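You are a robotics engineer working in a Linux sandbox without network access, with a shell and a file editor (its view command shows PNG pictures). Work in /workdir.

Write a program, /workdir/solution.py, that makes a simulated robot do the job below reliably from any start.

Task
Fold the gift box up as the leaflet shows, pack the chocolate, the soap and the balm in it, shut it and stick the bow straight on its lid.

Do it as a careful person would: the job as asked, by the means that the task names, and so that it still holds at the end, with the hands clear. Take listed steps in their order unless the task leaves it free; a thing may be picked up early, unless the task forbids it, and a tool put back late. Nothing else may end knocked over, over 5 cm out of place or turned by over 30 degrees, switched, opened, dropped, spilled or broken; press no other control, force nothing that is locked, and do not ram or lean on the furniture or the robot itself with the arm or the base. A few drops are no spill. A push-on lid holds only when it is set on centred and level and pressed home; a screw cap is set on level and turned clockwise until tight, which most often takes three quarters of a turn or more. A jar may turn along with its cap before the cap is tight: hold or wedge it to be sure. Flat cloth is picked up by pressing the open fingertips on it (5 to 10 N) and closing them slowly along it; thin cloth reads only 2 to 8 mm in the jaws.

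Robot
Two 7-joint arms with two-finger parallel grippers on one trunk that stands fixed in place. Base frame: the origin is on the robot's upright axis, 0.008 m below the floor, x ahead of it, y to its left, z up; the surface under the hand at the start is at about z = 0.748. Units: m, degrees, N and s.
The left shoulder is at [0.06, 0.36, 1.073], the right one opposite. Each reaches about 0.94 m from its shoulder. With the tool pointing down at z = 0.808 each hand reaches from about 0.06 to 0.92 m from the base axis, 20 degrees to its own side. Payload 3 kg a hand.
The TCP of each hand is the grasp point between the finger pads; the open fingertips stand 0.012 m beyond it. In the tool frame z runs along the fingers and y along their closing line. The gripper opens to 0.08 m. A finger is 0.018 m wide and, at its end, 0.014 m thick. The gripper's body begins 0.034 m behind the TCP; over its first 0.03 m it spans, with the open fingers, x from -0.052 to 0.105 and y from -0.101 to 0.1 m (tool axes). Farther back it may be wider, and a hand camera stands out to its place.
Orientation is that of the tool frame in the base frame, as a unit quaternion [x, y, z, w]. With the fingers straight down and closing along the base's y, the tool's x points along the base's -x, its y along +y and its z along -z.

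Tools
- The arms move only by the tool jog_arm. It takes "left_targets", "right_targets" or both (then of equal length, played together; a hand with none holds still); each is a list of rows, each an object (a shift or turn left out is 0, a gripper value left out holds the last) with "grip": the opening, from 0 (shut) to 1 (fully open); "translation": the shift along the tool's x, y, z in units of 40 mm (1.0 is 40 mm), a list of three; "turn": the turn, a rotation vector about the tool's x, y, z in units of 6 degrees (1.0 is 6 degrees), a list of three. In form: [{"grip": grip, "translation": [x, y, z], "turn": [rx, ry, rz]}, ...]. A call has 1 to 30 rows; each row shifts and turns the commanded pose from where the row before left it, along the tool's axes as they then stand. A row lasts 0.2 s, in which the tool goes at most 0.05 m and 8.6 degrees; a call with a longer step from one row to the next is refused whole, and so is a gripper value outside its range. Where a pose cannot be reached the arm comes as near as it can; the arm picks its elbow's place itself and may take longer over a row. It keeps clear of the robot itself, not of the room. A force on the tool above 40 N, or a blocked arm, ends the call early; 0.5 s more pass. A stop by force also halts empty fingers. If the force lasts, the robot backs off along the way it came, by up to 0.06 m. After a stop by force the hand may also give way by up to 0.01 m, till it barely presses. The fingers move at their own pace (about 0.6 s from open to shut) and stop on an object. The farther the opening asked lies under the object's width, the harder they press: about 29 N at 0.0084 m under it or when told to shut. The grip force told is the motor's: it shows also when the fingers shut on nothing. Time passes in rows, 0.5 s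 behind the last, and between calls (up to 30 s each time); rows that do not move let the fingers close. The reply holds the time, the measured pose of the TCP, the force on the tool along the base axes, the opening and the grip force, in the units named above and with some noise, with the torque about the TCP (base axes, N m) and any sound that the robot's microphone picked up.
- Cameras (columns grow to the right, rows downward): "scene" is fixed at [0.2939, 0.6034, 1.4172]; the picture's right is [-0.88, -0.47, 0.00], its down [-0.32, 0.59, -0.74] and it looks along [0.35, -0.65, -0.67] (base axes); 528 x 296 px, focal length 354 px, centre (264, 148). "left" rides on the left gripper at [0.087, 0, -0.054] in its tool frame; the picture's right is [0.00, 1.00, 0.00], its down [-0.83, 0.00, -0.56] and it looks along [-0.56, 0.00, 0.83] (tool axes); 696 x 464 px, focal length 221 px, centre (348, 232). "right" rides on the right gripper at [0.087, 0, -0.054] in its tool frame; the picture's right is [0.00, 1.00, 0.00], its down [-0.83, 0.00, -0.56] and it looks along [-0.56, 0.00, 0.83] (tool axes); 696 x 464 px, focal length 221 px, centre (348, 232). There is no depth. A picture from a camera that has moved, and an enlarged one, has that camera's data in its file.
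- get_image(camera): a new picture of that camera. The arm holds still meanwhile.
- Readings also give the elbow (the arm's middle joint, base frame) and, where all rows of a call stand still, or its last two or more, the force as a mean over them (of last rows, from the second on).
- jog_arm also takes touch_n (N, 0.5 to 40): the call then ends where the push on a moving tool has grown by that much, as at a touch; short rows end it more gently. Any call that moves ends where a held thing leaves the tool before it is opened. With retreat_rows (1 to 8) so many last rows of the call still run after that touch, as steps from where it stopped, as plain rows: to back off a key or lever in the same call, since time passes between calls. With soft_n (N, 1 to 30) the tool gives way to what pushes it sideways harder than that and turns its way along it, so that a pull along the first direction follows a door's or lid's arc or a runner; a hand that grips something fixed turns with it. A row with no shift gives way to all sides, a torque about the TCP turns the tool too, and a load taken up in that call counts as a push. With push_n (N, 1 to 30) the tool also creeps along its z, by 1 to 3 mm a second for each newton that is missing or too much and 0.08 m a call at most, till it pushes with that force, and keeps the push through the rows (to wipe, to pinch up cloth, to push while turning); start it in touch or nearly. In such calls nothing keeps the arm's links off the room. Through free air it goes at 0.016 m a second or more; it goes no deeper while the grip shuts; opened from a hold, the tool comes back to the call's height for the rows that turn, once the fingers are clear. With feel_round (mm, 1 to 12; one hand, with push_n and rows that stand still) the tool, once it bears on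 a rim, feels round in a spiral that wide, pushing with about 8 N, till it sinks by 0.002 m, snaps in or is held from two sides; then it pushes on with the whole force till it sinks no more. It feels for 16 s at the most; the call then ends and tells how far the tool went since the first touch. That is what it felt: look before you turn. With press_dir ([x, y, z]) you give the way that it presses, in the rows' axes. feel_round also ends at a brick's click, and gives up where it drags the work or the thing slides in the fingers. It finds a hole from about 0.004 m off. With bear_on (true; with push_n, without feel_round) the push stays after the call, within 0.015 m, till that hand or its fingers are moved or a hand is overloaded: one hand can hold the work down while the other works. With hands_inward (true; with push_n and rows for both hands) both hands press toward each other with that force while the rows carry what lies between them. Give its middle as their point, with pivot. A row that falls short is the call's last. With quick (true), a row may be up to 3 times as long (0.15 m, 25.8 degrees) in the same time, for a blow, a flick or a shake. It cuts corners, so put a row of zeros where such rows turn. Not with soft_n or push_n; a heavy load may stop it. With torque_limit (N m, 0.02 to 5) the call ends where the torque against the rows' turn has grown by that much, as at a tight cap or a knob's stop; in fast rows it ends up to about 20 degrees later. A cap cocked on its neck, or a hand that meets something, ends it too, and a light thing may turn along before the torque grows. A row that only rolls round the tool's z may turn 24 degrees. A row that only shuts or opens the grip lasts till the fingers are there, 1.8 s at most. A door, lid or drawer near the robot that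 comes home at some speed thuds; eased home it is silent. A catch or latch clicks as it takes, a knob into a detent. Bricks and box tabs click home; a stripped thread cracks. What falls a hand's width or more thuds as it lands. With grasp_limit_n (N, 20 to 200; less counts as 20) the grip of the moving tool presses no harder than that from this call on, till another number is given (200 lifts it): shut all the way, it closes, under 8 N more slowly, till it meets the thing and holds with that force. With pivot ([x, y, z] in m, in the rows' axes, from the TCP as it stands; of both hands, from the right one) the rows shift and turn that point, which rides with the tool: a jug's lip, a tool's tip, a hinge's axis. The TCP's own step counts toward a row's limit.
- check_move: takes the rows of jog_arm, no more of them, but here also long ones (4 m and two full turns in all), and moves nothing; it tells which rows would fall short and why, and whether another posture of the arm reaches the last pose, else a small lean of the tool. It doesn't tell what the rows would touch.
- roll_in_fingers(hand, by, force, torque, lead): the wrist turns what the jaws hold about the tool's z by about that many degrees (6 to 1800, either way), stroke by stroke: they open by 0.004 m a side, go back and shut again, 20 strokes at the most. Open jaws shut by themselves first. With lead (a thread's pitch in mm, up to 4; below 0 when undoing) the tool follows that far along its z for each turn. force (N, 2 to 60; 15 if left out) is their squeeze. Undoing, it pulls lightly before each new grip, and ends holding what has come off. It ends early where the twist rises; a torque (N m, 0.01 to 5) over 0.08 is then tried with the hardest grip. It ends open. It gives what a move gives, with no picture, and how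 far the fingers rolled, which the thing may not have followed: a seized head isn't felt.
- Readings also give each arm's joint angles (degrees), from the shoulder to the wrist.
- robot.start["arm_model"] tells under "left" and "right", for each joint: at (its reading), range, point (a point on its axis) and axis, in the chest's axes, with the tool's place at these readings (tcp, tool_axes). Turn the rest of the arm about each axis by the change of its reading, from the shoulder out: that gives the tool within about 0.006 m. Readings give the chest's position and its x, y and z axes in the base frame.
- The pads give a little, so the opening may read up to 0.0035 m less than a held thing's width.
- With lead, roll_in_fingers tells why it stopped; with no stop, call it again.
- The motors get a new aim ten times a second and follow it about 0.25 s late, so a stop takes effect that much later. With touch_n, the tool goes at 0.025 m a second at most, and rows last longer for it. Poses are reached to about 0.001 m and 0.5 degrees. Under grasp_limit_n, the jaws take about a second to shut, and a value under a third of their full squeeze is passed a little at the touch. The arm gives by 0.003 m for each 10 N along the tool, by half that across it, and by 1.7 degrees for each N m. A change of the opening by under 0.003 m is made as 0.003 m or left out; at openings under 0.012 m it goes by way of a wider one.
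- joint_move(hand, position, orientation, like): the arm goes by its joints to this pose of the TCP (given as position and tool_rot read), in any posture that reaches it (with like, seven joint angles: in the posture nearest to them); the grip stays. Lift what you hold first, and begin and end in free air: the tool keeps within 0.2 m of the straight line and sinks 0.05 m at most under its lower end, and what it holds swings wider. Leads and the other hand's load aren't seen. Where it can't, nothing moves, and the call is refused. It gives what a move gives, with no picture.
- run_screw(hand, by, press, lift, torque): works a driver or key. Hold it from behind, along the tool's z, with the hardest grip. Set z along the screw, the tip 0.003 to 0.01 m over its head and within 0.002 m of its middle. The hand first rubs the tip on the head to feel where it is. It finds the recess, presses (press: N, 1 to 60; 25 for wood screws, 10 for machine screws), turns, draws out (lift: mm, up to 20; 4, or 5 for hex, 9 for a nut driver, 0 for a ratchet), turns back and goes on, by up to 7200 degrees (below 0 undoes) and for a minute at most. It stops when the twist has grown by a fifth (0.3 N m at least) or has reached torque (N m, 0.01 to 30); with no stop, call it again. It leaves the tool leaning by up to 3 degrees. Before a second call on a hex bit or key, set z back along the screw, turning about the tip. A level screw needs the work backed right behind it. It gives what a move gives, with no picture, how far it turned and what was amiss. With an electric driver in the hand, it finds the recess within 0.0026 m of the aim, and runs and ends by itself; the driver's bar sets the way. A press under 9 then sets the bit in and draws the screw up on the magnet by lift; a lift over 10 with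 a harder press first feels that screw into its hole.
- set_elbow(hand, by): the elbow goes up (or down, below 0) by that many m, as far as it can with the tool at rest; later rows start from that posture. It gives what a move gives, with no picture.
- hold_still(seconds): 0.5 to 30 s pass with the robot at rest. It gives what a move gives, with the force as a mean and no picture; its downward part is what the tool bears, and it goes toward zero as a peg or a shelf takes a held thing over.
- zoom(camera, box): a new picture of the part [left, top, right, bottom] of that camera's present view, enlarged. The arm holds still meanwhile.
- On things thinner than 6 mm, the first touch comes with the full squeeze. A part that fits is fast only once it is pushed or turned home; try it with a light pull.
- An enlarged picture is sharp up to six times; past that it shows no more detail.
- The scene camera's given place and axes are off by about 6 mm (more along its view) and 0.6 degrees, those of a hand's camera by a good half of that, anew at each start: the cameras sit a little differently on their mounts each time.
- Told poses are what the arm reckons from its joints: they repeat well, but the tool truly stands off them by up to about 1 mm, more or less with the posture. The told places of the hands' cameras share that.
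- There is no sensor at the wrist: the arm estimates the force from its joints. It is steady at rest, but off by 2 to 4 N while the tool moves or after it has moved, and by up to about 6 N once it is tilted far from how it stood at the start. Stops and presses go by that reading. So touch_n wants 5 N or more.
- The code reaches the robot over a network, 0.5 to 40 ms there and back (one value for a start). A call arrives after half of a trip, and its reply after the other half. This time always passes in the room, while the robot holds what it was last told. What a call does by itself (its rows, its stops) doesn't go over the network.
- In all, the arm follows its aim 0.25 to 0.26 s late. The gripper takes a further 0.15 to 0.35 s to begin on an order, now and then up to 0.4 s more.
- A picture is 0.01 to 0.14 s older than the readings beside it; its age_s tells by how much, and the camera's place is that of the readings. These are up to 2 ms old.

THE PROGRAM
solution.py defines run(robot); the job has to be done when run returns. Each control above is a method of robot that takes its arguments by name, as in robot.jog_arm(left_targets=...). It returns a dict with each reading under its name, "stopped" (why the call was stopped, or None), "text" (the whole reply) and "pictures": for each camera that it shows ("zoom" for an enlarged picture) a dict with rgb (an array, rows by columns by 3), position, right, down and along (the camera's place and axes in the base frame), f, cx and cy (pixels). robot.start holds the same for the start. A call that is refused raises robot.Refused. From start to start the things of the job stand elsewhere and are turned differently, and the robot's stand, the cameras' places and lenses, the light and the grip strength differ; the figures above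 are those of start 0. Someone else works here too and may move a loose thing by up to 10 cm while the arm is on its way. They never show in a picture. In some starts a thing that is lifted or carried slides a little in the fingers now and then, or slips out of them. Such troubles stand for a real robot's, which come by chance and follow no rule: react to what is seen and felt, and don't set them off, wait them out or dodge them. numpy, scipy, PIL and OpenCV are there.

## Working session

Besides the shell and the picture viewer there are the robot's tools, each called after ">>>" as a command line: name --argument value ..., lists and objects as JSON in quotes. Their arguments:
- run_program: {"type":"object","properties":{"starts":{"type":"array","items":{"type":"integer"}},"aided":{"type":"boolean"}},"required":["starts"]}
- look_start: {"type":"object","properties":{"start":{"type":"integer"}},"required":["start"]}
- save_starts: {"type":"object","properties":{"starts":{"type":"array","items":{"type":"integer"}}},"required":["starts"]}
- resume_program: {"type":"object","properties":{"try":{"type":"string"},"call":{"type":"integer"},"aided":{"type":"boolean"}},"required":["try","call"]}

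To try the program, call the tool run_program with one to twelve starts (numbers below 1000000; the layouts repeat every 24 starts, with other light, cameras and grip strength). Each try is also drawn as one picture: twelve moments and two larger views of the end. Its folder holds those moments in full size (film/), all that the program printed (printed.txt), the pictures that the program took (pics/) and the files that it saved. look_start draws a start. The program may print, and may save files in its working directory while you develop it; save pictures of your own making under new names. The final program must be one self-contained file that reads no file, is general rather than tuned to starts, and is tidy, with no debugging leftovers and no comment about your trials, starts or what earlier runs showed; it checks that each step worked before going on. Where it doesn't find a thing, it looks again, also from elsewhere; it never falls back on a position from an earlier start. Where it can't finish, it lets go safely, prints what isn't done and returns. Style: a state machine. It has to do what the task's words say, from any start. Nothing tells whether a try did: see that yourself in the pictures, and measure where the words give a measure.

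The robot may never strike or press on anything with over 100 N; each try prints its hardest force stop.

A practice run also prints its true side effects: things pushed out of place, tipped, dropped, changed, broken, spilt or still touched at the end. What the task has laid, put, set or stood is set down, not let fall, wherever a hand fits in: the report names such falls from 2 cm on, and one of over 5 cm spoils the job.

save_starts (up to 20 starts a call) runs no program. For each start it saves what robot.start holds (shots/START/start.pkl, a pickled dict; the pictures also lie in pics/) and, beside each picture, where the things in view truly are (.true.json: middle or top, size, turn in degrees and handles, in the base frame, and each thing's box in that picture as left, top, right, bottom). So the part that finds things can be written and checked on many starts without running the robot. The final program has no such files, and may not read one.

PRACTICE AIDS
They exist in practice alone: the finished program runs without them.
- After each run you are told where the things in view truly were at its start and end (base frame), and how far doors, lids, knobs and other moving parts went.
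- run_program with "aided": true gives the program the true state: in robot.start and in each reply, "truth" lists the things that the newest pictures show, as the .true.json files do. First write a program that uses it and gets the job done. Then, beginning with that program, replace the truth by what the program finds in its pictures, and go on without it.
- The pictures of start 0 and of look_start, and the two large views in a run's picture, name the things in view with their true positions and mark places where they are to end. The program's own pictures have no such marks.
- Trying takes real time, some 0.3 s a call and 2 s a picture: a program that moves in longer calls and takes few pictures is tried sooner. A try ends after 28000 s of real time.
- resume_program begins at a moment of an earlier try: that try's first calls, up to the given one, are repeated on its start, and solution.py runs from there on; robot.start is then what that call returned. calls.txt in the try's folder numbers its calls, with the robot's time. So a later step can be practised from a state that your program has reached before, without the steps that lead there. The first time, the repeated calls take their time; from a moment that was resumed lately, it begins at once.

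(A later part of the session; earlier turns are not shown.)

```bash
cd /workdir && sed -n 420,800p solution.py
```

```text
        for rim in rims:
            ahead = np.roll(rim, -1, 0) - np.roll(rim, 1, 0) + 1e-9
            normals.append(unit(ahead[:, ::-1] * (1, -1))
                           * np.sign(cv2.contourArea(np.float32(rim), True)))
        points, normals = np.vstack(rims), np.vstack(normals)
        cover = self.sample(np.float32(self.paint(rims)),
                            points + vec(-3, 2.5, 5)[:, None, None] * normals)
        index = np.flatnonzero((cover[0] > 0.9) & (cover[1] + cover[2] < 0.1))
        offsets = np.arange(-reach - 1, reach + 1.1, 0.25)
        rays = points[index, None] + offsets[:, None] * normals[index, None]
        card, pink = (self.sample(self.colour(name), rays) for name in ("card", "pink"))
        fall = np.nan_to_num(card[:, :-8] - card[:, 8:]) * (pink[:, :-8] - pink[:, 8:] > 0.07)
        fall *= (pink[:, :-8] > 0.15) & (pink[:, 8:] < 0.35)
        distance = np.where(fall.max(axis=1) > 4, offsets[4:-4][fall.argmax(axis=1)], 99)
        seen = np.isfinite(card).all(axis=1)
        return index[seen], normals[index[seen]], distance[seen]


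class Eyes:
    """Keeps track of the box, its folds, the gifts, their board and the table's edge."""

    def __init__(self, robot, arms):
        self.robot, self.arms = robot, arms
        self.cameras = {side: Camera() for side in HAND}
        self.box = Frame(vec(600, 190, 740), -90)
        self.folds = defaultdict(float)
        self.gifts = {}
        self.board = self.edge = None
        self.bare_floor = None
        self.strictness = 1.0

    def view(self, side, reading=None):
        reading = reading or self.robot.get_image(camera=HAND[side])
        other, elbow = self.arms.pose(-side), self.arms.elbow(-side)
        solids = hand_solids(self.arms.pose(side)) + hand_solids(other) + arm_solids(other, elbow)
        return View(self.cameras[side], reading["pictures"][HAND[side]], solids)

    def look(self, *sides, folds=None, held=False):
        """Finds the box anew, and the angles of the folds for which an expected one is given.

        A box that is held stays where the hand has it.
        """
        views, box = [self.view(side) for side in sides], self.box
        self.fit(views, folds or {})
        if held:
            if np.linalg.norm(self.box.origin - box.origin) > 6:
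                raise Setback("the box has slipped in the fingers")
            self.box = box
        return views

    def fit(self, views, folds):
        self.folds.update(folds)
        guess, names, fits = (self.box, self.folds), list(folds), []
        for starts in (None, np.zeros((1, 3)), ANYWHERE):
            if starts is not None:
                self.overlay(views, names, starts)
            for reach in (8, 5, 3, 3):
                share = self.align(views, names, reach)
            fits.append((share, self.box, self.folds))
            self.box, self.folds = guess
            if starts is not None and share > 0.8:
                break
        share, *found = max(fits, key=lambda fit: fit[0])
        if share < 0.6:
            raise Setback("the box is not seen as expected")
        self.box, self.folds = found

    def calibrate(self, views):
        """Finds the flat blank, and from it the table's height and the cameras' mounts."""
        for reach in (10, 8, 6, 3, 3):
            share = self.align(views, [], reach, calibrating=True)
        if share < 0.8:
            raise Setback("the flat blank is not seen")

    def varied(self, change, names):
        """The box's frame and folds after a change of x, y, yaw and the named folds."""
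        folds = self.folds.copy()
        for name, angle in zip(names, change[3:]):
            folds[name] += angle
        return Frame(self.box.origin + (*change[:2], 0), self.box.yaw + change[2]), folds

    def overlay(self, views, names, starts):
        """Lays the box roughly over the pink of the pictures."""
        def score(change):
            box, folds = self.varied(change, names)
            shape = panels(folds)
            return sum(np.sum(gain * view.paint(view.rims(box, shape), 3))
                       for view, gain in zip(views, gains)) - 0.3 * np.sum(abs(change))

        gains = [np.nan_to_num(np.clip(view.colour("pink")[::3, ::3] * 8 - 1.7, -1, 1))
                 for view in views]
        start = max(np.pad(starts, ((0, 0), (0, len(names)))), key=score)
        best = climb(score, start, [16, 16, 8] + [24] * len(names), 4)
        self.box, self.folds = self.varied(best, names)

    def align(self, views, names, reach, calibrating=False):
        """One least-squares step that draws the box's contour onto the card's.

        When calibrating, the table's height and the cameras' mounts are corrected too.
        Returns the share of the contour that was found.
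        """
        def gaps(change):
            box, folds = self.varied(change, names)
            shape = panels(folds)
            if calibrating:
                box = box.moved(z=change[-13])
                for camera, mount in zip(self.cameras.values(), mounts + change[-12:].reshape(2, 6)):
                    camera.mount = mount
            return np.hstack([np.sum(np.vstack(view.rims(box, shape))[index] * normals, axis=1)
                              for view, (index, normals, _) in zip(views, contours)])

        mounts = vec(*[camera.mount for camera in self.cameras.values()])
        doubts, strays = [10, 10, 5] + [10] * len(names), [0] * (3 + len(names))
        if calibrating:
            doubts += [10] + [2, 2, 3, 0.25, 0.25, 0.25] * 2
            strays += [0, *mounts.flat]
        contours = [view.contour(view.rims(self.box, panels(self.folds)), reach) for view in views]
        wanted = np.hstack([distance for *_, distance in contours])
        change, here = np.zeros(len(doubts)), gaps(np.zeros(len(doubts)))
        slopes = np.column_stack([gaps(step / 10) - here for step in np.eye(len(doubts))]) * 10
        stiffness = np.diag(1 / vec(*doubts) ** 2)
        for width in np.linspace(reach / 2, 0.7, 5):
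            weights = (wanted < 99) / (1 + ((wanted - slopes @ change) / width) ** 2)
            change = np.linalg.solve(slopes.T * weights @ slopes + stiffness,
                                     slopes.T @ (weights * wanted) - stiffness @ strays)
        found = np.sum(abs(wanted - gaps(change) + here) < 2)
        self.box, self.folds = self.varied(change, names)
        if calibrating:
            self.box = self.box.moved(z=change[-13])
        return found / max(len(wanted), 50)

    def over_box(self, points):
        return np.all(abs(self.box.local(points)[..., :2]) < (80, 55), axis=-1)

    def level(self, places):
        """The height of what a gift would lie on at these places: table, board or box."""
        table = self.box.origin[2] - CARD / 2
        points = np.pad(places, ((0, 0), (0, 1)))
        level = table + self.over_box(points) * (CARD + HINGE[2] * (self.folds["lid"] > 160))
        if self.board:
            level += BOARD[2] * np.all(abs(self.board.local(points)[:, :2]) < BOARD[:2] / 2, axis=1)
        return level

    def locate(self, views, name, places, spacing):
        """The frame in which a thing stands out best, from rows of (x, y, yaw), or None."""
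        def scores(places, gap):
            turns = np.exp(1j * np.radians(places[:, 2:]))
            points = places[:, :2] @ (1, 1j)
            points, outward = points[:, None] + rim * turns, normals * turns
            level, total, count = self.level(places[:, :2])[:, None], 0, 0
            for view, image in zip(views, images):
                far = ((points - view.position[:2] @ (1, 1j)) * outward.conj()).real > 0
                z = level + np.where(far, look.far, look.near)
                fall = view.fall(image, points, outward * gap, z)
                contrast = np.tanh(fall / look.contrast * 1.5)
                total, count = total + np.nansum(contrast, 1), count + np.isfinite(contrast).sum(1)
            return total / np.maximum(count, 0.8 * len(rim))

        look = LOOKS[name]
        rim = look.rim @ (1, 1j)
        normals = np.exp(1j * np.angle(np.roll(rim, 1) - np.roll(rim, -1))) * 1j
        images = [view.colour(look.colour) for view in views]
        best = places[np.argmax(np.hstack([
            scores(part, spacing) for part in np.array_split(places, 1 + len(places) // 4000)]))]
        size = vec(1, 1, np.degrees(1 / abs(rim).max()) * (look.period > 1))
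        for gap in (spacing * 0.7, 3, 2):
            near = best + grid(*[np.linspace(-gap, gap, 9)] * 3) * size
            best = near[np.argmax(scores(near, gap) + scores(near, gap / 2))]
        frame = Frame(vec(*best[:2], self.level(best[None, :2])[0]), best[2])
        least = look.least * (1 if self.over_box(frame.origin) else self.strictness)
        return frame if scores(best[None], 4)[0] > least else None

    def find_furniture(self, views):
        """Finds the table's edge and the board with the gifts."""
        self.board = None
        places = grid(range(380, 561, 6), [100], range(-102, -77))
        self.edge = self.locate(views, "edge", places, 6)
        places = grid(range(520, 821, 12), range(-420, 60, 12), range(-180, 0, 6))
        self.board = self.locate(views, "board", places, 12)
        if not (self.edge and self.board):
            raise Setback("the table's edge or the board is not seen")

    def board_corners(self):
        return self.board.point(grid((-0.5, 0.5), (-0.5, 0.5), [0]) * BOARD)

    def find_gift(self, views, name, around, reach):
        """The frame of a gift, if it is seen near a point, and like it in the box or outside."""
        steps = np.arange(-reach, reach + 1, 5)
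        places = grid(steps + around[0], steps + around[1], range(0, LOOKS[name].period, 12))
        places = places[self.over_box(places) == self.over_box(around)]
        if name == "bow" and "chocolate" in self.gifts and self.folds["lid"] < 160:
            beside = abs(self.gifts["chocolate"].local(places)[:, :2]) > (30, 50)
            places = places[beside.any(axis=1)]
        frame = self.locate(views, name, places[places[:, 0] < 890], 5)
        if frame and name == "bow":
            frame = frame._replace(yaw=self.bow_yaw(views[-1], frame.origin))
        if frame:
            self.gifts[name] = frame
        return frame

    def covered(self, view):
        """The area of the box's floor that has changed its hue since it was first seen."""
        floor = self.box.point(grid(range(-70, 71, 2), range(-44, 49, 2), [8]))
        hue = np.log(view.colours(floor))
        hue -= hue.mean(axis=1, keepdims=True)
        if self.bare_floor is None:
            self.bare_floor = hue
        return 4 * np.sum(np.linalg.norm(hue - self.bare_floor, axis=1) > 0.2)

    @staticmethod
    def bow_yaw(view, middle):
        """The yaw at which the ends and sides of the bow's loops fit the picture best."""
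        places = grid(np.arange(-2, 3) + middle[0], np.arange(-2, 3) + middle[1], range(0, 360, 2))
        direction, reach, height = LOOPS.T
        turns = np.exp(1j * np.radians(places[:, 2:] + direction))
        image, total = view.colour("ribbon"), 0
        for spot, outward in ((2.2j, 1), (-2.2j, 1), (4.4j - 3, 1j), (-4.4j - 3, -1j)):
            points = places[:, :2] @ [[1], [1j]] + turns * (reach + spot)
            fall = view.fall(image, points, turns * outward, middle[2] + height)
            total += np.nansum(np.tanh(fall * 5), axis=1)
        return places[np.argmax(total), 2]


# -------------------------------------------------------------------------------- hand poses

TIP = vec(0, 0, 12)
UPRIGHT = axes(-Z, -Y)
INWARD = axes(-Z, -X)
OUTWARD = axes(-Z, X)
CLEAR = vec(290, -40, 230)
REACH = 802     # of the upright hand, from its shoulder
SIDE_VIEW = Pose(vec(240, -20, 130), rot(Y, 45) @ INWARD)

# Joint angles near which an arm has room for each kind of work.
POSTURES = {
    ("front", LEFT): (-45, 74, 94, 135, -94, 109, 4),
    ("hold", LEFT): (-88, 55, 92, 152, -87, 39, -19),
    ("ears", LEFT): (-43, -5, 25, 147, 78, 63, 43),
    ("tuck", LEFT): (-91, 58, 99, 136, -58, 75, -47),
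    ("upright", LEFT): (-40, 15, 25, 125, -10, 60, 20),
    ("wing", LEFT): (-11, 18, -16, 120, 50, 99, -118),
    ("nip", LEFT): (-46, 28, 20, 114, 43, 104, 9),
    ("prop", LEFT): (-61, 26, 45, 119, 30, 87, 42),
    ("lid", RIGHT): (-65, 42, 78, 145, 85, 45, -49),
    ("ears", RIGHT): (-10, 6, 35, 136, 102, 33, 44),
    ("hold", RIGHT): (-26, 24, 64, 134, -65, 19, -5),
    ("upright", RIGHT): (-69, 50, 94, 130, -55, 67, 54),
    ("wing", RIGHT): (-80, 80, 83, 130, -15, 54, -56),
    ("nip", RIGHT): (-70, 55, 68, 122, 28, 68, 32),
    ("cup", RIGHT): (-79, 55, 97, 146, -102, 54, -8),
}


def leaning(angle):
    """Tool axes with the camera in front and the wrist leaning outward."""
    return rot(Y, angle) @ UPRIGHT


def rake(height):
    """Shut fingertips behind the side flap of the blank."""
    return touching((170, 60, height), rot(X, 15) @ UPRIGHT, (9, 0, 12))


def front_pinch(angle):
    """Jaws on the far end of the front wall, which stands at this angle."""
    along = slope(180 - angle)
    return Pose(vec(-62, -56, 0) + along * 48, axes(X * 0.5 - along, X))


def lid_pinch(back, lid):
    """Jaws on the flat wing, from the side, for these angles of back wall and lid."""
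    along = slope(back + lid)
    return Pose(vec(118, 56, 0) + slope(back) * 60 + along * 72, axes(along * 0.15 - X, -along))


def front_hold(angle=90):
    """Jaws on the near end of the front wall, from above."""
    return Pose(vec(60, -56, 47), rot(Y, 15) @ OUTWARD).tipped(90 - angle, -56)


def ear_push(end, angle, reach=36, gap=0):
    """Shut fingers on the outer face of the front (end -1) or back (end 1) ear."""
    if end < 0:
        R = rot(Z, -25) @ rot(Y, 58) @ INWARD
    else:
        R = rot(Z, -5) @ rot(Y, 68) @ INWARD @ rot(Z, -6)
    turn = rot(Z, -angle * end)
    normal = turn @ Y * end
    room = 1 + gap + 14 * abs(normal @ R[:, 1]) + 9 * abs(normal @ R[:, 0])
    return touching(vec(83.5, 56 * end, 37) + turn @ X * reach + normal * room, R, TIP)


def ear_nip(u, v, width):
    """One fingertip on the folded back ear at (u, v), the other behind the back wall."""
    R = rot(Y, 66) @ INWARD @ rot(Z, -10)
    return touching((u, v, 34), R, (0, -width / 2, 12), width)


def flap_lift(angle, reach=103):
    """Shut fingertips under the side flap, which stands at this angle."""
    R = rot(Z, -20) @ rot(Y, 40) @ INWARD
    return touching(vec(85.7, -30, 0) + rot(Y, -angle) @ (reach, 0, -1), R, (9, 0, 12))


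def flap_push(u, z):
    """The back of the inner finger of the open hand at (u, z)."""
    return touching((u, -8, z), leaning(25), (0, 42, 12), 56)


def flap_catch(u, z):
    """The outer pad of the open hand at (u, z)."""
    return touching((u, -8, z), leaning(40), (0, -38, 12), 76)


def flap_roll(angle, reach, lean, width=None):
    """The inner finger on the inner wall, rolled over by angle; the other on the outer wall."""
    a = np.radians(angle)
    u = 85.7 - 4.7 * np.sin(a / 2) - reach * np.sin(a) + 0.75 * np.cos(a)
    z = 60 + 4.7 * np.cos(a / 2) + reach * np.cos(a) + 0.75 * np.sin(a)
    width = width or (86.5 - u) / np.cos(np.radians(lean))
    return touching((u, -8, z), leaning(lean), (0, width / 2, 12), width)


def astride(z, width):
    """The hand astride the doubled side wall."""
    return Pose(vec(83.4, -8, z), UPRIGHT, width)


def tuck_pinch(lid, tuck):
    """Jaws on the tuck flap; here and below, lid is the lid's slope."""
    along = slope(lid + tuck)
    return Pose(HINGE + X * 45 + slope(lid) * 110 + along * 46, axes(-along, X))


def wing_pinch(lid, wing):
    """Jaws on the wing, which is folded by this angle."""
    along = rot(slope(lid), -wing) @ X
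    R = axes(-along - slope(lid) * np.tan(np.radians(25)), along)
    return Pose(HINGE + X * 77.5 + slope(lid) * 76 + along * 39, R)


def wing_nip(lid, u, depth=35, gap=0):
    """One fingertip holds the wing in at u, the other spans the ridge of lid and tuck flap."""
    span = np.clip(lid + 40, 116, 177)
    down = slope(span + 90)
    skew = np.radians(np.interp(lid, (66, 120), (20, 35)))
    R = axes(-X + down * np.tan(skew), slope(span))
    width = (46.7 + gap) / np.cos(skew)
    point = HINGE + X * u + slope(lid) * 110 + down * 46 + slope(lid + 90) * (depth - 35)
    return touching(point, R, (0, -width / 2, 12), width)


def back_prop(v=56.5):
    """Shut fingers behind the back wall, from the side."""
    return touching((51, v, 42), rot(Z, 22) @ rot(Y, 64) @ INWARD, (9, -14, 12))


def tuck_cup(lid, tuck, reach, width=None):
    """One fingertip bends the tuck flap in, the other rests on the lid."""
    R = axes(slope(305), X)
    tuck_normal, lid_normal = slope(lid + tuck + 90), slope(lid + 90)
    point = X * -30 + slope(lid) * 110 + slope(lid + tuck) * reach
    point -= tuck_normal * (0.75 + 14 * max(0, tuck_normal @ R[:, 1]))
    width = width or (point @ lid_normal + 0.75) / (R[:, 1] @ lid_normal)
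    return touching(HINGE + point, R, (0, width / 2, 12), width)


def lid_press(lid):
    """The rear fingertip alone on the lid, near its front edge."""
    point = HINGE - X * 30 + slope(lid) * 98 - slope(lid + 90) * 0.75
    return touching(point, axes(slope(305), X), (0, -22.5, 12), 45)


# --------------------------------------------------------------------------------------- job

# period: the turn after which the jaws fit it again; grip: where they take it, along its v;
# shifts: how far beside that they may take it; place: its middle in the box's frame;
# lean: of the hand that takes it
Gift = namedtuple("Gift", "width period grip shifts place lean")
GIFTS = {
    "chocolate": Gift(42, 180, 0, (0, 8, -8, -16, -24), (-30.5, 4), 0),
```

```bash
cd /workdir && sed -n 800,1190p solution.py
```

```text
    "chocolate": Gift(42, 180, 0, (0, 8, -8, -16, -24), (-30.5, 4), 0),
    "soap": Gift(54, 180, 10, (0,), (23, -22), 0),
    "balm": Gift(46, 10, 0, (0,), (27, 27), 8),
    "bow": Gift(47, 10, 0, (0,), (20, 0), 0),
}
# overlap: how far the box is in the palm's way; gap: between the fingers and the other gifts
Grasp = namedtuple("Grasp", "cost frame opening overlap gap")
# How far the upright right hand can turn either way.
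TWIST = (-40, 140)
SIDE_FOLDS = ("front ear", "back ear", "outer", "top", "inner")


class Job:
    """The states of the job. Each does one step, checks it and returns the next state."""

    def __init__(self, robot):
        self.robot = robot
        self.arms = Arms(robot)
        self.eyes = Eyes(robot, self.arms)
        self.fallback = self.survey     # the state to go on from after a setback
        self.side = RIGHT               # the side wall in the making
        self.side_step = self.fold_ears
        self.held = None                # the box's frame as the hand on its front wall has it
        self.lifted = None              # the frame from which the blank was lifted
        self.taken = None               # the frame in which the gift in the hand was taken
        self.covered = 0                # the area of the box's floor that is covered by gifts
        self.todo = list(GIFTS)

    # ------------------------------------------------------------------------------- helpers

    @property
    def box(self):
        return self.eyes.box

    def go(self, side, *poses, **options):
        return self.arms.move(self.box.of(side).path(*poses), **options)

    def both(self, *poses, **options):
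        paths = self.box.of(LEFT).path(*poses) | self.box.of(RIGHT).path(*poses)
        return self.arms.move(paths, **options)

    def where(self, side):
        return self.box.of(side).local(self.arms.pose(side).p)

    def shift_to(self, side, where):
        self.arms.move({side: [self.arms.aim[side]._replace(p=self.box.of(side).point(where))]})

    def prepare(self, side, posture, R, where=CLEAR):
        """Takes a hand well away from the box and there into another posture."""
        for detour in ((0, 0, 0), (40, 0, 70), (40, -70, 30)):
            self.shift_to(side, where + detour)
            try:
                return self.arms.swing(side, self.box.of(side).pose(Pose(where + detour, R)),
                                       POSTURES[posture, side])
            except self.robot.Refused:
                if not self.held:
                    self.shift_to(-side, CLEAR + (50, 0, 30))
        raise Setback(f"the {HAND[side]} arm finds no way into its posture")

    def check_pinch(self, *sides):
        for side in sides:
            if not 0.8 < self.arms.width(side) < 3.5:
                raise Setback(f"the {HAND[side]} hand does not hold the card")

    def depth(self):
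        """How far behind the table's edge the front wall's crease lies."""
        return self.eyes.edge.local(self.box.point((62, -56, 0)))[1]

    def beside_board(self, depth, room, least_x):
        """A place for the box: depth behind the table's edge, room to the left of the board."""
        y = max(self.eyes.board_corners()[:, 1].max() + room, 40)
        edge = self.eyes.edge
        x = edge.origin[0] + (y - edge.origin[1]) / np.tan(np.radians(edge.yaw))
        return Frame(vec(max(x + depth, least_x), y, self.box.origin[2]), min(y / 30, 6) - 90)

    # ----------------------------------------------------------------------------- the blank

    def survey(self):
        eyes = self.eyes
        views = [eyes.view(side) for side in HAND]
        for view in views:
            view.balance()
        eyes.overlay(views, [], ANYWHERE)
        around = Frame(self.box.origin * (0, 1, 1) + (540, -40, 0), -90)
        for R in (rot(Z, 50) @ UPRIGHT, rot(Z, -25) @ rot(X, 20) @ UPRIGHT):
            pose = Pose(vec(170, 0, 240), R, 80)
            self.arms.move(around.of(LEFT).path(pose) | around.path(pose))
            views += [eyes.view(side) for side in HAND]
        eyes.calibrate(views)
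        eyes.find_furniture(views)
        for name in self.todo[:-1]:
            eyes.find_gift(views[2::2], name, eyes.board.origin, 130)
        self.fallback = self.find_blank
        return self.slide_blank

    def find_blank(self):
        self.both(Pose(vec(150, 0, 220), UPRIGHT))
        self.eyes.look(LEFT, RIGHT, folds={name: self.eyes.folds[name]
                                           for name in ("front", "back", "lid")})
        return self.grip_front if self.depth() < 26 else self.slide_blank

    def turn_blank(self):
        """The left hand turns the blank till the right hand can reach its corner."""
        self.arms.move({RIGHT: [self.arms.aim[RIGHT].shifted(v=-200)]})
        way = [self.box.moved(-110, 60, yaw=-angle).moved(110, -60) for angle in range(0, 25, 4)]
        self.arms.move({LEFT: [self.box.pose(rake(height)) for height in (90, 6)]})
        self.arms.move({LEFT: [self.box.pose(rake(-5))]}, step=1.5)
        self.arms.move({LEFT: [at.pose(rake(-4)) for at in way]}, step=7, jolts=3)
        self.eyes.box = way[-1]
        self.arms.move({LEFT: [self.box.pose(rake(height).shifted(v=10)) for height in (1, 60)]})
        self.go(LEFT, Pose(vec(150, 0, 220), UPRIGHT))
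        self.eyes.look(LEFT)
        return self.slide_blank

    def slide_blank(self):
        """Both hands draw the blank forward till its front wall overhangs the table's edge."""
        if np.linalg.norm(self.box.point(rake(0).p) - self.arms.shoulder(RIGHT)) > 870:
            return self.turn_blank
        self.both(rake(90), rake(6))
        self.both(rake(-5), step=1.5)
        felt = np.mean([self.where(side)[2] for side in HAND]) - rake(-CARD / 2).p[2]
        start, edge = self.box.moved(z=np.clip(felt, -2, 2)), self.eyes.edge
        along, _, height = edge.local(start.origin)
        goal = edge.moved(along, 66, height)
        goal = goal.moved(min(0, goal.local(self.eyes.board_corners())[:, 0].min() - 245))
        way = [start.toward(goal, share) for share in np.linspace(0, 1, 11)]
        self.arms.move({side: [at.of(side).pose(rake(-3)) for at in way] for side in HAND},
                       step=7, jolts=3)
        self.eyes.box = goal
        self.both(rake(1).shifted(u=5, v=8), rake(60).shifted(u=5, v=10), jolts=1)
        return self.find_blank

    def grip_front(self):
        low = front_pinch(max(self.eyes.folds["front"], 15))
        self.prepare(RIGHT, "lid", lid_pinch(-19.5, 0).R)
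        self.prepare(LEFT, "front", front_pinch(70).R, vec(-50, -40, 180))
        self.go(LEFT, front_pinch(40).backed(52).opened(50), low.backed(45).opened(50))
        self.go(LEFT, low.opened(50), step=20)
        self.go(LEFT, low)
        self.check_pinch(LEFT)
        return self.fold_back if self.eyes.folds["back"] < 60 else self.fold_front

    def fold_back(self):
        """The left hand lifts the blank; the right one takes it by a wing and folds the back up."""
        def raised(frame, back, lid, lift, tilt):
            poses = {LEFT: front_pinch(15), RIGHT: lid_pinch(back, lid)}
            return {side: frame.of(side).pose(pose.tipped(tilt, -56).shifted(z=lift))
                    for side, pose in poses.items()}

        def carry(*stages, **options):
            self.arms.move({side: [stage[side] for stage in stages] for side in HAND}, **options)
            self.check_pinch(LEFT, RIGHT)

        low, wing = front_pinch(15), lid_pinch(0, 0).tipped(-19.5, -56).shifted(z=220)
        start = self.box
        self.lifted = home = start.moved(v=max(10 - self.depth(), 0))
        self.eyes.box = Frame(vec(560, 130, home.origin[2]), -90)
        self.go(RIGHT, wing.backed(130).shifted(z=50).opened(60))
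        self.arms.move(start.of(LEFT).path(low.shifted(z=40), low.shifted(-20, 15, 100)), step=30)
        self.arms.move(self.box.of(LEFT).path(low.shifted(z=220))
                       | self.box.path(wing.backed(70).opened(60)), step=30)
        self.check_pinch(LEFT)
        self.go(RIGHT, wing.opened(60), step=25)
        self.go(RIGHT, wing)
        self.check_pinch(LEFT, RIGHT)
        halfway, self.eyes.box = self.box.toward(home, 0.5), home
        carry(raised(halfway, 15, 24, 135, -3), raised(home, 50, 28, 60, 0), turn=6)
        self.arms.wait(4)
        carry(*[raised(home, *stage) for stage in (
            (70, 20, 50, 0), (90, 12, 45, 0), (105, 8, 45, -2), (120, 6, 48, -6),
            (132, 4, 55, -10), (143, 3, 62, -14))], turn=6)
        self.eyes.folds.update(back=77, lid=88)
        self.arms.wait(12)
        carry(*[raised(home, *stage) for stage in (
            (125, 5, 52, -8), (110, 8, 45, -3), (95, 9, 40, 0), (84, 9, 35, 0))])
        wing = lid_pinch(84, 9).shifted(z=35).opened(70)
        away = Pose(CLEAR + X * 50, lid_pinch(60, 0).R, 70)
        self.go(RIGHT, wing)
        self.arms.move({RIGHT: [home.pose(wing.backed(70).shifted(z=20)),
                                self.beside_board(72, 250, 575).pose(away)]})
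        self.go(LEFT, low, step=10)
        self.lifted = None
        return self.fold_front

    def fold_front(self):
        self.go(LEFT, *[front_pinch(angle).shifted(z=-1) for angle in range(30, 91, 15)])
        self.eyes.box, self.eyes.folds["front"] = self.beside_board(72, 250, 575), 50
        self.go(LEFT, front_pinch(90), step=15)
        self.arms.wait(2)
        self.check_pinch(LEFT)
        self.go(LEFT, *[front_pinch(angle) for angle in (75, 62, 51)])
        self.go(LEFT, front_pinch(51).opened(30))
        self.go(LEFT, front_pinch(51).backed(40).opened(30))
        return self.hold_front

    # ------------------------------------------------------------------------ the side walls

    def hold_front(self):
        """One hand holds the front wall upright, so that the other can make its side wall."""
        self.fallback, holder, folds = self.hold_front, -self.side, self.eyes.folds
        moves = {holder: ("hold", front_hold(70).R, vec(40, -80, 190)),
                 self.side: ("ears", ear_push(-1, 0).R)}
        for side in (LEFT, RIGHT):
            self.prepare(side, *moves[side])
        loose = ["front", "back", "lid"]
        loose += [(name, self.side) for name in SIDE_FOLDS if folds[name, self.side]]
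        self.eyes.look(LEFT, RIGHT, folds={name: folds[name] for name in loose})
        # The hand leans forward as far as the wall does, or the lid over it.
        front = np.clip(self.eyes.folds["front"], 49, 90)
        angle = min(front, 180 - self.eyes.folds["lid"])
        hold = front_hold(angle)._replace(p=front_hold(front).p)
        self.go(holder, hold.backed(90).opened(30), hold.backed(25).opened(30))
        self.go(holder, hold.opened(30), step=10)
        self.go(holder, hold)
        self.check_pinch(holder)
        self.held, self.eyes.folds["front"] = self.box.of(holder), 90
        self.go(holder, *[front_hold(angle + (90 - angle) * share).shifted(z=-3 * share)
                          for share in (1 / 3, 2 / 3, 1)])
        return self.side_step

    def fold_ears(self):
        side = self.side
        self.go(side, ear_push(-1, 0, 50, 12).shifted(z=50), ear_push(-1, 0, 36, 10))
        self.eyes.folds["front ear", side] = 80
        self.go(side, *[ear_push(-1, *stage) for stage in (
            (20, 31), (40, 27), (60, 25), (80, 28), (100, 36), (115, 38), (128, 30), (139, 30))])
        self.arms.wait(5)
        self.go(side, *[ear_push(-1, angle, 30) for angle in (120, 100, 85, 75)],
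                ear_push(-1, 90, 36, 60).shifted(z=15), ear_push(1, 30, 78, 0).shifted(z=20),
                ear_push(1, 0, 70, 20).shifted(z=20), ear_push(1, 0, 45, 16).shifted(z=12))
        self.eyes.folds["back ear", side] = 84
        self.go(side, *[ear_push(1, *stage) for stage in (
            (0, 42), (20, 40), (40, 36), (60, 34), (80, 32), (100, 32))])
        self.go(side, ear_nip(100, 34, 0), ear_nip(102, 34, 36))
        self.go(side, ear_nip(88, 35, 40), ear_nip(74, 38, 38))
        for stage in ((68, 39, 28), (66, 39, 22), (66, 42, 19), (66, 45, 16)):
            self.go(side, ear_nip(*stage))
        if np.linalg.norm(self.arms.pose(side).p - self.arms.aim[side].p) > 5:
            raise Setback("the fingers did not get round the back ear")
        self.arms.wait(7)
        self.go(side, *[ear_nip(u, 36, 24) for u in (68, 74, 80, 86, 92, 98, 125)], SIDE_VIEW)
        return self.raise_side

    def raise_side(self):
        """The box is tipped, so that the fingertips get under its side flap and can raise it."""
        self.side_step, side = self.raise_side, self.side
        tipped, under = front_hold().tipped(-21, 56), flap_lift(0, 118).shifted(z=24)
        self.arms.move(self.held.path(front_hold(), tipped, tipped)
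                       | self.box.of(side).path(under.shifted(u=21, z=42), under.shifted(u=18),
                                                under))
        self.arms.move(self.held.path(front_hold().shifted(z=-3))
                       | self.box.of(side).path(flap_lift(20)), turn=4)
        self.check_pinch(-side)
        # Sliding down the flap toward the end keeps the box on the table.
        self.go(side, *[flap_lift(angle, min(103, 123 - angle / 3)) for angle in range(30, 91, 10)])
        self.arms.wait(2)
        self.go(side, flap_lift(65, 93), flap_lift(40), flap_lift(30, 150), SIDE_VIEW)
        self.side_step, back = self.right_back, 75 if side == RIGHT else 89
        self.eyes.look(side, folds={"back": back, "lid": back + 9, ("outer", side): 44}, held=True)
        return self.right_back

    def right_back(self):
        """Pushes the back wall upright by the lid's wing, or the side wall would jam on its ear."""
        side = self.side
        if self.eyes.folds["outer", side] < 28:
            return self.raise_side
        if side == RIGHT:
            behind = Pose(vec(120, 125, 130), rot(Y, 75) @ INWARD)
            self.go(side, behind.shifted(95, -85), behind.shifted(u=45), behind)
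            self.go(side, behind.shifted(v=-65), step=20)
            self.arms.wait(3)
            self.go(side, behind.shifted(v=-25), step=10)
            self.go(side, behind.shifted(45, -25, 5))
        return self.lock_side

    def lock_side(self):
        """Rolls the side flap over the ears and presses it down till its tabs click home."""
        side, folds = self.side, self.eyes.folds
        if folds["outer", side] < 80:
            self.arms.clicks = 0
        self.go(side, Pose(vec(230, 0, 130), leaning(25), 56))
        if folds["top", side] + folds["inner", side] < 45:
            self.go(side, *[flap_push(*stage) for stage in (
                (205, 67), (172, 66), (145, 82), (115, 96), (85, 98), (60, 92), (45, 80))])
        else:
            self.go(side, *[flap_catch(*stage) for stage in ((160, 30), (120, 32), (98, 38))],
                    step=15)
        folds.update({(name, side): 90 for name in SIDE_FOLDS})
        self.go(side, flap_roll(90, 32, 25, 56), flap_roll(90, 32, 25, 48),
                flap_roll(90, 32, 25), flap_roll(105, 32, 20))
        for stage in ((120, 33, 15), (135, 35, 11), (150, 39, 6)):
            self.go(side, flap_roll(*stage))
        for depth in (23, 21, 19, 17, 17):
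            if self.arms.clicks < 2 and self.squeeze_side():
                # With the jaws eased, the palm presses the inner wall down.
                for pose in (astride(30, 9), astride(depth, 9), astride(depth, 0), astride(29, 0)):
                    self.go(side, pose, step=1.5, jolts=2)
        self.go(side, astride(29, 20), jolts=2)
        self.go(side, astride(32, 40), astride(100, 40))
        if side == RIGHT and self.arms.clicks >= 2:
            # The hand bends the lid back, or its wing would stand in the other side flap's way.
            self.go(side, astride(100, 40).shifted(v=48), step=15)
            self.eyes.folds["lid"] = 84
        self.go(side, astride(100, 40), Pose(vec(200, -30, 170), leaning(15), 40))
        if self.arms.clicks < 2:
            raise Setback("the side wall's tabs did not click home")
        self.eyes.folds["back"] = 88 if side == RIGHT else 90
        if side == LEFT:
            return self.fold_tuck
        self.side, self.side_step = LEFT, self.fold_ears
        self.go(RIGHT, Pose(CLEAR + X * 60, leaning(15)))
        self.put_down(self.beside_board(80, 115, 570))
        return self.hold_front

    def squeeze_side(self):
        """Squeezes the inner wall against the outer one. True if they have come together."""
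        side = self.side
        self.go(side, flap_roll(160, 43, 2))
        self.go(side, astride(30, 0), jolts=2)
        for _ in range(3):
            if self.arms.width(side) > 7.5:
                self.arms.wait(1.5)
        return self.arms.width(side) <= 7.5

    def put_down(self, goal):
        """The hand on the front wall takes the box to a new place and lets go."""
        holder, lifted = self.held.side, front_hold().shifted(z=3)
        self.go(holder, lifted)
        self.eyes.box = goal
        self.go(holder, lifted, front_hold(), step=25)
        self.held = None
        self.go(holder, front_hold().opened(40))
        self.go(holder, front_hold().backed(90).opened(40))

    def fold_tuck(self):
        """Creases the tuck flap and bends the lid back, out of the way of the packing."""
        self.side_step = self.fold_tuck
        self.go(LEFT, Pose(CLEAR, leaning(35), 70))
        self.eyes.look(LEFT, folds={name: self.eyes.folds[name] for name in ("lid", "tuck")},
                       held=True)
        self.prepare(LEFT, "tuck", tuck_pinch(87, 0).R)
        lid, tuck = self.eyes.folds["lid"], self.eyes.folds["tuck"]
        pinch = tuck_pinch(lid, tuck)
        above = pinch.backed(55).opened(70)
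        self.go(LEFT, above.shifted(u=150), above)
        self.go(LEFT, pinch.opened(70), step=30)
        self.go(LEFT, pinch)
        self.check_pinch(LEFT, RIGHT)
        self.eyes.folds.update(lid=61, tuck=60)
        self.go(LEFT, *[tuck_pinch(lid + (35 - lid) * share, tuck + (108 - tuck) * share)
                        for share in np.linspace(0, 1, 9)])
        self.arms.wait(4)
        self.check_pinch(LEFT, RIGHT)
        rest = tuck_pinch(58, 60)
        self.go(LEFT, tuck_pinch(43, 92), tuck_pinch(51, 76), rest)
        self.go(LEFT, rest.opened(60))
        away = rest.backed(54).opened(60)
        self.go(LEFT, away, away.shifted(u=260))
        self.fallback = self.begin_packing
        place = self.beside_board(80, 160, 570)
        overlap = max([-8] + [self.grasp(name, place).overlap for name in self.eyes.gifts])
        self.put_down(place.moved(-overlap - 8))
        return self.begin_packing

    # ----------------------------------------------------------------------------- the gifts

    def grasp(self, name, box):
        """The best way to take a gift, with the box at this place."""
        gift, gifts = GIFTS[name], self.eyes.gifts
        palm = np.vstack([grid(np.linspace(-104, 104, 9), (-32, 32), [0]), Y * -110, Y * 54])
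        others = vec(*[point for other in self.todo if other != name and other in gifts
                       for point in gifts[other].point(LOOKS[other].rim @ (X, Y))]).reshape(-1, 3)
        options = []
        for turn, shift, play in grid(range(0, 360, gift.period), gift.shifts, (10, 6, 3)):
            frame = gifts[name].moved(v=gift.grip, yaw=turn).moved(v=shift)
            twist = wrap(frame.yaw + 90)
            if not TWIST[0] <= twist <= TWIST[1]:
                continue
            u, v, _ = box.local(frame.point(palm)).T
            overlap = np.max(np.where((v > -62) & (v < 170), np.where(v < 55, 92, 138) - u, -99))
            u, v, _ = abs(frame.local(others)).T
            gap = np.min(np.maximum(u - gift.width / 2 - play - 15, v - 9), initial=99)
            cost = max(overlap, 0) + 20 * max(4 - gap, 0) + abs(twist) / 20 + abs(shift) / 5 - play
            if name == "bow":
                # To lay the bow straight, the hand has to stand to the box as it does to the bow.
                cost += abs(wrap(turn)) / 10 + 20 * max(abs(wrap(turn - np.mean(TWIST))) - 80, 0)
            options.append(Grasp(cost, frame, gift.width + 2 * play, overlap, gap))
        return min(options, key=lambda option: option.cost)

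    def holds(self, name):
        """Whether the jaws are on a gift's sides, or on the faces of one that stood on edge."""
```

```bash
cd /workdir && sed -n 1190,1600p solution.py
```

```text
        """Whether the jaws are on a gift's sides, or on the faces of one that stood on edge."""
        return any(abs(self.arms.width(RIGHT) - width) < 4 for width in (GIFTS[name].width - 1, 16))

    def check_held(self, name):
        if not self.holds(name):
            raise Setback(f"the {name} is not in the hand")

    def overreach(self):
        """How far the box stands too far left for the right hand to pack it."""
        u, v, _ = self.box.local(self.arms.shoulder(RIGHT))
        return max(u - GIFTS["chocolate"].place[0] - np.sqrt(max(REACH ** 2 - v ** 2, 0)), 0)

    def overview(self):
        self.go(RIGHT, Pose(vec(20 + self.overreach(), 10, 190), UPRIGHT, 80))

    def push_box(self, side, distance):
        """Slides the box away from this side: by its wall, or from outside if it is shut."""
        shut = self.todo == ["bow"]
        grip = astride(50, 0).shifted(u=17.5 * shut)
        free = grip.shifted(u=18) if shut else grip.opened(36)
        self.go(side, free.shifted(u=50, z=80), free.shifted(z=40))
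        self.go(side, free, step=15)
        self.go(side, grip, step=3)
        self.eyes.box = self.box.moved(-side * distance)
        self.go(side, grip, step=4)
        self.go(side, free)
        self.go(side, free.shifted(z=80))

    def begin_packing(self):
        self.shift_to(LEFT, CLEAR)
        self.prepare(RIGHT, "upright", UPRIGHT)
        return self.inspect_box

    def inspect_box(self):
        """Sees whether the gift whose turn it is lies in the box."""
        self.overview()
        view = self.eyes.look(LEFT, RIGHT, folds={"lid": 61})[1]
        before, self.covered = self.covered, self.eyes.covered(view)
        seen = self.eyes.find_gift([view], self.todo[0], self.box.origin, 80)
        if seen or self.covered > before + 500:
            del self.todo[0]
            self.eyes.strictness = 1.0
        return self.fold_wings if self.todo == ["bow"] else self.seek_gift

    def seek_gift(self):
        """Looks for the next gift over its board, then on the table round about."""
        eyes, board = self.eyes, self.eyes.board.origin
        between = (board + self.box.point(X * 60)) / 2
        for spot in (board, between, board - X * 100, board - Y * 150):
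            self.arms.move(self.box._replace(origin=spot).path(Pose(vec(0, -20, 190), UPRIGHT, 80)))
            views = [eyes.view(RIGHT)]
            seen = [name for name in self.todo if eyes.find_gift(views, name, spot, 160)]
            if self.todo[0] in seen:
                # A gift that is hemmed in waits till its neighbour is packed.
                free = [name for name in seen if self.grasp(name, self.box).gap > 0]
                self.todo.sort(key=lambda name: (name == "bow", name not in free))
                return self.pick_gift
        if eyes.strictness < 0.65:
            raise Setback(f"the {self.todo[0]} is nowhere to be seen")
        eyes.strictness -= 0.1
        return self.inspect_lid if self.todo[0] == "bow" else self.inspect_box

    def make_room(self):
        """The right hand slides the box away from the next gift."""
        distance = self.grasp(self.todo[0], self.box).overlap + 10
        self.shift_to(LEFT, CLEAR + X * distance / 2)
        self.push_box(RIGHT, distance)
        return self.inspect_box if self.todo[0] != "bow" else self.inspect_lid

    def pick_gift(self):
        name = self.todo[0]
        gift = GIFTS[name]
        R = rot(X, gift.lean) @ UPRIGHT
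        _, last, _, overlap, _ = self.grasp(name, self.box)
        if overlap > 0 and not self.eyes.over_box(last.origin):
            return self.make_room
        for height in (90, 190):
            self.arms.move(last.path(Pose(Z * height, R, 80)))
            if seen := self.eyes.find_gift([self.eyes.view(RIGHT)], name, last.origin, 110):
                break
        _, frame, wide, _, _ = self.grasp(name, self.box)
        if not seen or np.linalg.norm(frame.origin - last.origin) > 10:
            return self.seek_gift
        self.arms.move(frame.path(Pose(Z * 90, R, wide), Pose(Z * 40, R, wide)))
        touched = self.arms.move(frame.path(Pose(Z * 17, R, wide)), touch_n=8, step=3)
        height = frame.local(self.arms.pose(RIGHT).p)[2] + touched
        if height > 23:
            raise Setback(f"the fingers met something beside the {name}")
        self.arms.move(frame.path(Pose(Z * height, R)), grasp_limit_n=20)
        self.check_held(name)
        self.taken = frame
        self.arms.move(frame.path(Pose(Z * 90, R)))
        self.check_held(name)
        return self.bring_back

    def bring_back(self):
        """If need be, the left hand slides the box back within the right hand's reach."""
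        if distance := self.overreach():
            self.shift_to(RIGHT, vec(210 + distance, -10, 95))
            self.prepare(LEFT, "upright", UPRIGHT)
            self.push_box(LEFT, distance + 10)
            self.shift_to(LEFT, vec(110, -10, 190))
            self.eyes.look(LEFT)
            self.shift_to(LEFT, CLEAR)
        return self.lay_bow if self.todo == ["bow"] else self.pack_gift

    def pack_gift(self):
        name = self.todo[0]
        gift = GIFTS[name]
        offset = self.taken.local(self.eyes.gifts[name].origin)
        u, v = gift.place - offset[:2]
        low = Pose(vec(u, v, 29 + gift.lean / 4), rot(X, gift.lean) @ UPRIGHT)
        above = low._replace(p=vec(u, min(v, -10), 95))
        self.go(RIGHT, above._replace(p=vec(200, -10, 95)), above, step=30)
        self.check_held(name)
        self.go(RIGHT, low.shifted(z=26), low, step=5, touch_n=10, jolts=1)
        if self.where(RIGHT)[2] > 58:
            raise Setback(f"the {name} caught on the box's rim")
        self.taken, width = None, self.arms.width(RIGHT) + 5
        self.arms.move({RIGHT: [self.arms.aim[RIGHT].opened(width)]}, jolts=2)
        self.go(RIGHT, low.shifted(z=26).opened(width), above.opened(width), grasp_limit_n=200)
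        return self.inspect_box

    # ------------------------------------------------------------------------------- the lid

    def fold_wings(self):
        self.fallback = self.fold_wings
        for side in HAND:
            self.prepare(side, "wing", wing_pinch(60, 0).R)
        loose = ["lid", ("wing", LEFT), ("wing", RIGHT)]
        self.eyes.look(LEFT, RIGHT, folds={name: self.eyes.folds[name] for name in loose})
        lid = self.eyes.folds["lid"]
        pinch = {side: self.box.of(side).pose(wing_pinch(lid, self.eyes.folds["wing", side]))
                 for side in HAND}
        self.arms.move({side: [pinch[side].backed(60).opened(60)] for side in HAND})
        self.arms.move({side: [pinch[side].opened(60)] for side in HAND}, step=30)
        self.arms.move({side: [pinch[side]] for side in HAND})
        self.check_pinch(LEFT, RIGHT)
        self.both(wing_pinch(50, 10))
        for side, rest in ((RIGHT, 28), (LEFT, 52)):
            self.eyes.folds["wing", side] = 52
            self.go(side, *[wing_pinch(50, angle) for angle in np.linspace(25, 100, 6)])
            self.arms.wait(4)
            self.check_pinch(LEFT, RIGHT)
            self.go(side, *[wing_pinch(50, angle) for angle in np.linspace(85, rest, 4)])
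        rest, self.eyes.folds["lid"] = wing_pinch(68, 52), 68
        self.both(rest)
        self.both(rest.opened(30))
        self.both(rest.backed(50).opened(30), Pose(vec(240, 20, 200), leaning(45), 30))
        return self.insert_wings

    def insert_wings(self):
        """Both hands hold the wings in and lower the lid till they are caught in the box."""
        self.fallback = self.insert_wings
        for side in HAND:
            self.prepare(side, "nip", wing_nip(66, 0).R)
        self.eyes.look(LEFT, RIGHT, folds={"lid": self.eyes.folds["lid"]})
        lid = self.eyes.folds["lid"]
        if lid > 122:
            return self.shut_lid
        self.both(wing_nip(lid, 180, 0, 8), wing_nip(lid, 128, 20, 8))
        self.both(wing_nip(lid, 100, gap=8), wing_nip(lid, 77, gap=8), step=8)
        self.both(wing_nip(lid, 69), step=8)
        for shares in np.linspace(1 / 9, 1, 9).reshape(3, 3):
            self.both(*[wing_nip(lid + (140 - lid) * share, 69) for share in shares], step=10)
        self.eyes.folds.update({"lid": 138, ("wing", LEFT): 88, ("wing", RIGHT): 88})
        self.both(wing_nip(140, 97), step=6)
        self.both(wing_nip(150, 97), wing_nip(162, 97), step=10)
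        self.arms.wait(6)
        self.both(*[wing_nip(angle, 97) for angle in (150, 138, 122)], step=10)
        self.both(wing_nip(118, 170))
        return self.shut_lid

    def shut_lid(self):
        """The left hand props the box; the right one tucks the flap in and presses the lid home."""
        self.prepare(LEFT, "prop", back_prop().R)
        self.prepare(RIGHT, "cup", lid_press(180).R)
        self.eyes.look(LEFT, RIGHT, folds={"lid": self.eyes.folds["lid"], "tuck": 60})
        lid = self.eyes.folds["lid"]
        if lid < 122:
            raise Setback("the lid sprang open")
        self.go(LEFT, back_prop().shifted(150, 30, 110), back_prop().shifted(40, 30, 10),
                back_prop(70))
        self.go(LEFT, back_prop(), step=5)
        cup = tuck_cup(lid, 57, 36, 76)
        self.go(RIGHT, cup.shifted(150, -60, 60), cup.shifted(z=40))
        for stage in ((lid, 57, 36, 76), (lid + 1, 75, 36, 76), (lid + 2, 95, 36, 76),
                      (lid + 3, 113, 36, 60), (max(lid + 4, 144), 113, 35), (151, 113, 32),
                      (158, 110, 28)):
            self.go(RIGHT, tuck_cup(*stage), step=12)
        self.go(RIGHT, lid_press(158), step=10)
        for angle in (168, 176, 180, 182):
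            touched = self.go(RIGHT, lid_press(angle), touch_n=12)
            if touched:
                break
        self.arms.wait(6)
        short = self.where(RIGHT)[2] - lid_press(180).p[2]
        self.go(RIGHT, lid_press(angle - 10), step=4)
        self.go(RIGHT, lid_press(172).shifted(z=90), lid_press(172).shifted(u=220, z=90))
        self.go(LEFT, back_prop(90), back_prop(90).shifted(150, 0, 110))
        self.go(LEFT, Pose(vec(260, -40, 120), back_prop().R, 80))
        flaps = {"tuck": 90, ("wing", LEFT): 88, ("wing", RIGHT): 88}
        self.eyes.look(LEFT, RIGHT, folds={"lid": 180} | flaps)
        if short > 4 or self.eyes.folds["lid"] < 170 or min(map(self.eyes.folds.get, flaps)) < 72:
            raise Setback("the lid is not shut")
        self.eyes.folds.update({"lid": 180} | flaps)
        return self.begin_bow

    # ------------------------------------------------------------------------------- the bow

    def begin_bow(self):
        self.fallback = self.begin_bow
        self.shift_to(LEFT, CLEAR)
        self.prepare(RIGHT, "upright", UPRIGHT)
        return self.inspect_lid

    def find_bow(self):
        """The bow's frame if it is on the lid."""
        self.overview()
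        return self.eyes.find_gift(self.eyes.look(LEFT, RIGHT), "bow", self.box.origin, 80)

    def in_place(self, bow, distance, angle):
        offset = self.box.local(bow.origin)[:2] - GIFTS["bow"].place
        return np.linalg.norm(offset) < distance and abs(wrap(bow.yaw - self.box.yaw)) < angle

    def inspect_lid(self):
        if not (bow := self.find_bow()):
            return self.seek_gift
        return self.press_bow if self.in_place(bow, 4, 8) else self.pick_gift

    def lay_bow(self):
        turn = rot(Z, self.taken.yaw - self.eyes.gifts["bow"].yaw)
        place = Pose(vec(*GIFTS["bow"].place, 0), turn @ UPRIGHT)
        above = place.shifted(z=110)
        self.go(RIGHT, above._replace(R=UPRIGHT), above, place.shifted(z=88), step=30)
        self.check_held("bow")
        self.go(RIGHT, place.shifted(z=72), touch_n=6, step=2.5)
        self.taken = None
        self.arms.move({RIGHT: [self.arms.aim[RIGHT].opened(65)]})
        self.go(RIGHT, above.opened(65), grasp_limit_n=200)
        return self.inspect_lid

    def press_bow(self):
        """Shut fingers press the bow onto the lid."""
        place = Pose(vec(*GIFTS["bow"].place, 0), UPRIGHT)
        self.go(RIGHT, place.shifted(z=130), place.shifted(z=105))
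        idle = self.arms.force(RIGHT)
        self.go(RIGHT, place.shifted(z=84), step=2.5, jolts=1)
        self.arms.wait(4)
        push = (self.arms.force(RIGHT) - idle)[2]
        self.go(RIGHT, place.shifted(z=105), step=5)
        bow = self.find_bow()
        if push < 8 or not bow or not self.in_place(bow, 6, 12):
            raise Setback("the bow was not pressed on in its place")
        self.shift_to(RIGHT, CLEAR)
        return None

    # ------------------------------------------------------------------------------ setbacks

    def let_go(self):
        """Sets down what the hands hold, opens them and draws them clear of the box."""
        taken, lifted = self.taken, self.lifted
        self.taken = self.lifted = self.held = None
        self.arms.resume()
        if taken and self.holds(self.todo[0]):
            self.shift_to(RIGHT, self.where(RIGHT) * (1, 1, 0) + Z * 110)
            down = Pose(Z * 17, rot(X, GIFTS[self.todo[0]].lean) @ UPRIGHT)
            self.arms.move(taken.path(down.shifted(z=90), down.shifted(z=20)), step=30)
            self.arms.move(taken.path(down), touch_n=8, step=3)
        if lifted:
            self.eyes.box = lifted
            self.withdraw(RIGHT)
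            self.go(LEFT, front_pinch(15).shifted(z=50), front_pinch(15), step=20)
        for side in sorted(HAND, key=lambda side: 0.8 < self.arms.width(side) < 3.5):
            self.withdraw(side)
        return self.fallback

    def withdraw(self, side):
        hand = self.arms.aim[side].opened(self.arms.width(side) + 12)
        self.arms.move({side: [hand]}, grasp_limit_n=200, jolts=1)
        if np.linalg.norm(self.where(side) - CLEAR) > 100:
            self.arms.move({side: [hand.backed(60)]}, step=15, jolts=1)
            self.shift_to(side, self.where(side) * (1, 1, 0) + Z * CLEAR[2])
            self.shift_to(side, CLEAR)

    def undone(self):
        """What is left of the job, in words."""
        steps = ["fold the box", *[f"pack the {name}" for name in self.todo[:-1]],
                 "shut the lid", "stick the bow on"]
        if self.fallback == self.begin_bow:
            return steps[-1]
        folded = self.fallback in (self.begin_packing, self.fold_wings, self.insert_wings)
        return ", ".join(steps[folded:])


def run(robot):
    job = Job(robot)
    state, visits, setbacks, beaten = job.survey, Counter(), Counter(), False
    while state:
        step = state.__name__, job.side, len(job.todo)
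        visits[step] += 1
        try:
            following = state()
        except (Setback, robot.Refused) as setback:
            print(f"{state.__name__}: {setback}")
            setbacks[step] += 1
            following = job.let_go
        if beaten:
            print("Not done:", job.undone())
            return
        beaten = following and (setbacks[step] > 3 or visits[step] > 12)
        state = job.let_go if beaten else following
```

```bash
cd /workdir && awk 'length>100 {print FILENAME": "FNR": "length}' solution.py; python3 -m pyflakes solution.py 2>&1 | head
```

```text
solution.py: 418: 101
solution.py: 526: 101
python3.13: No module named pyflakes
```

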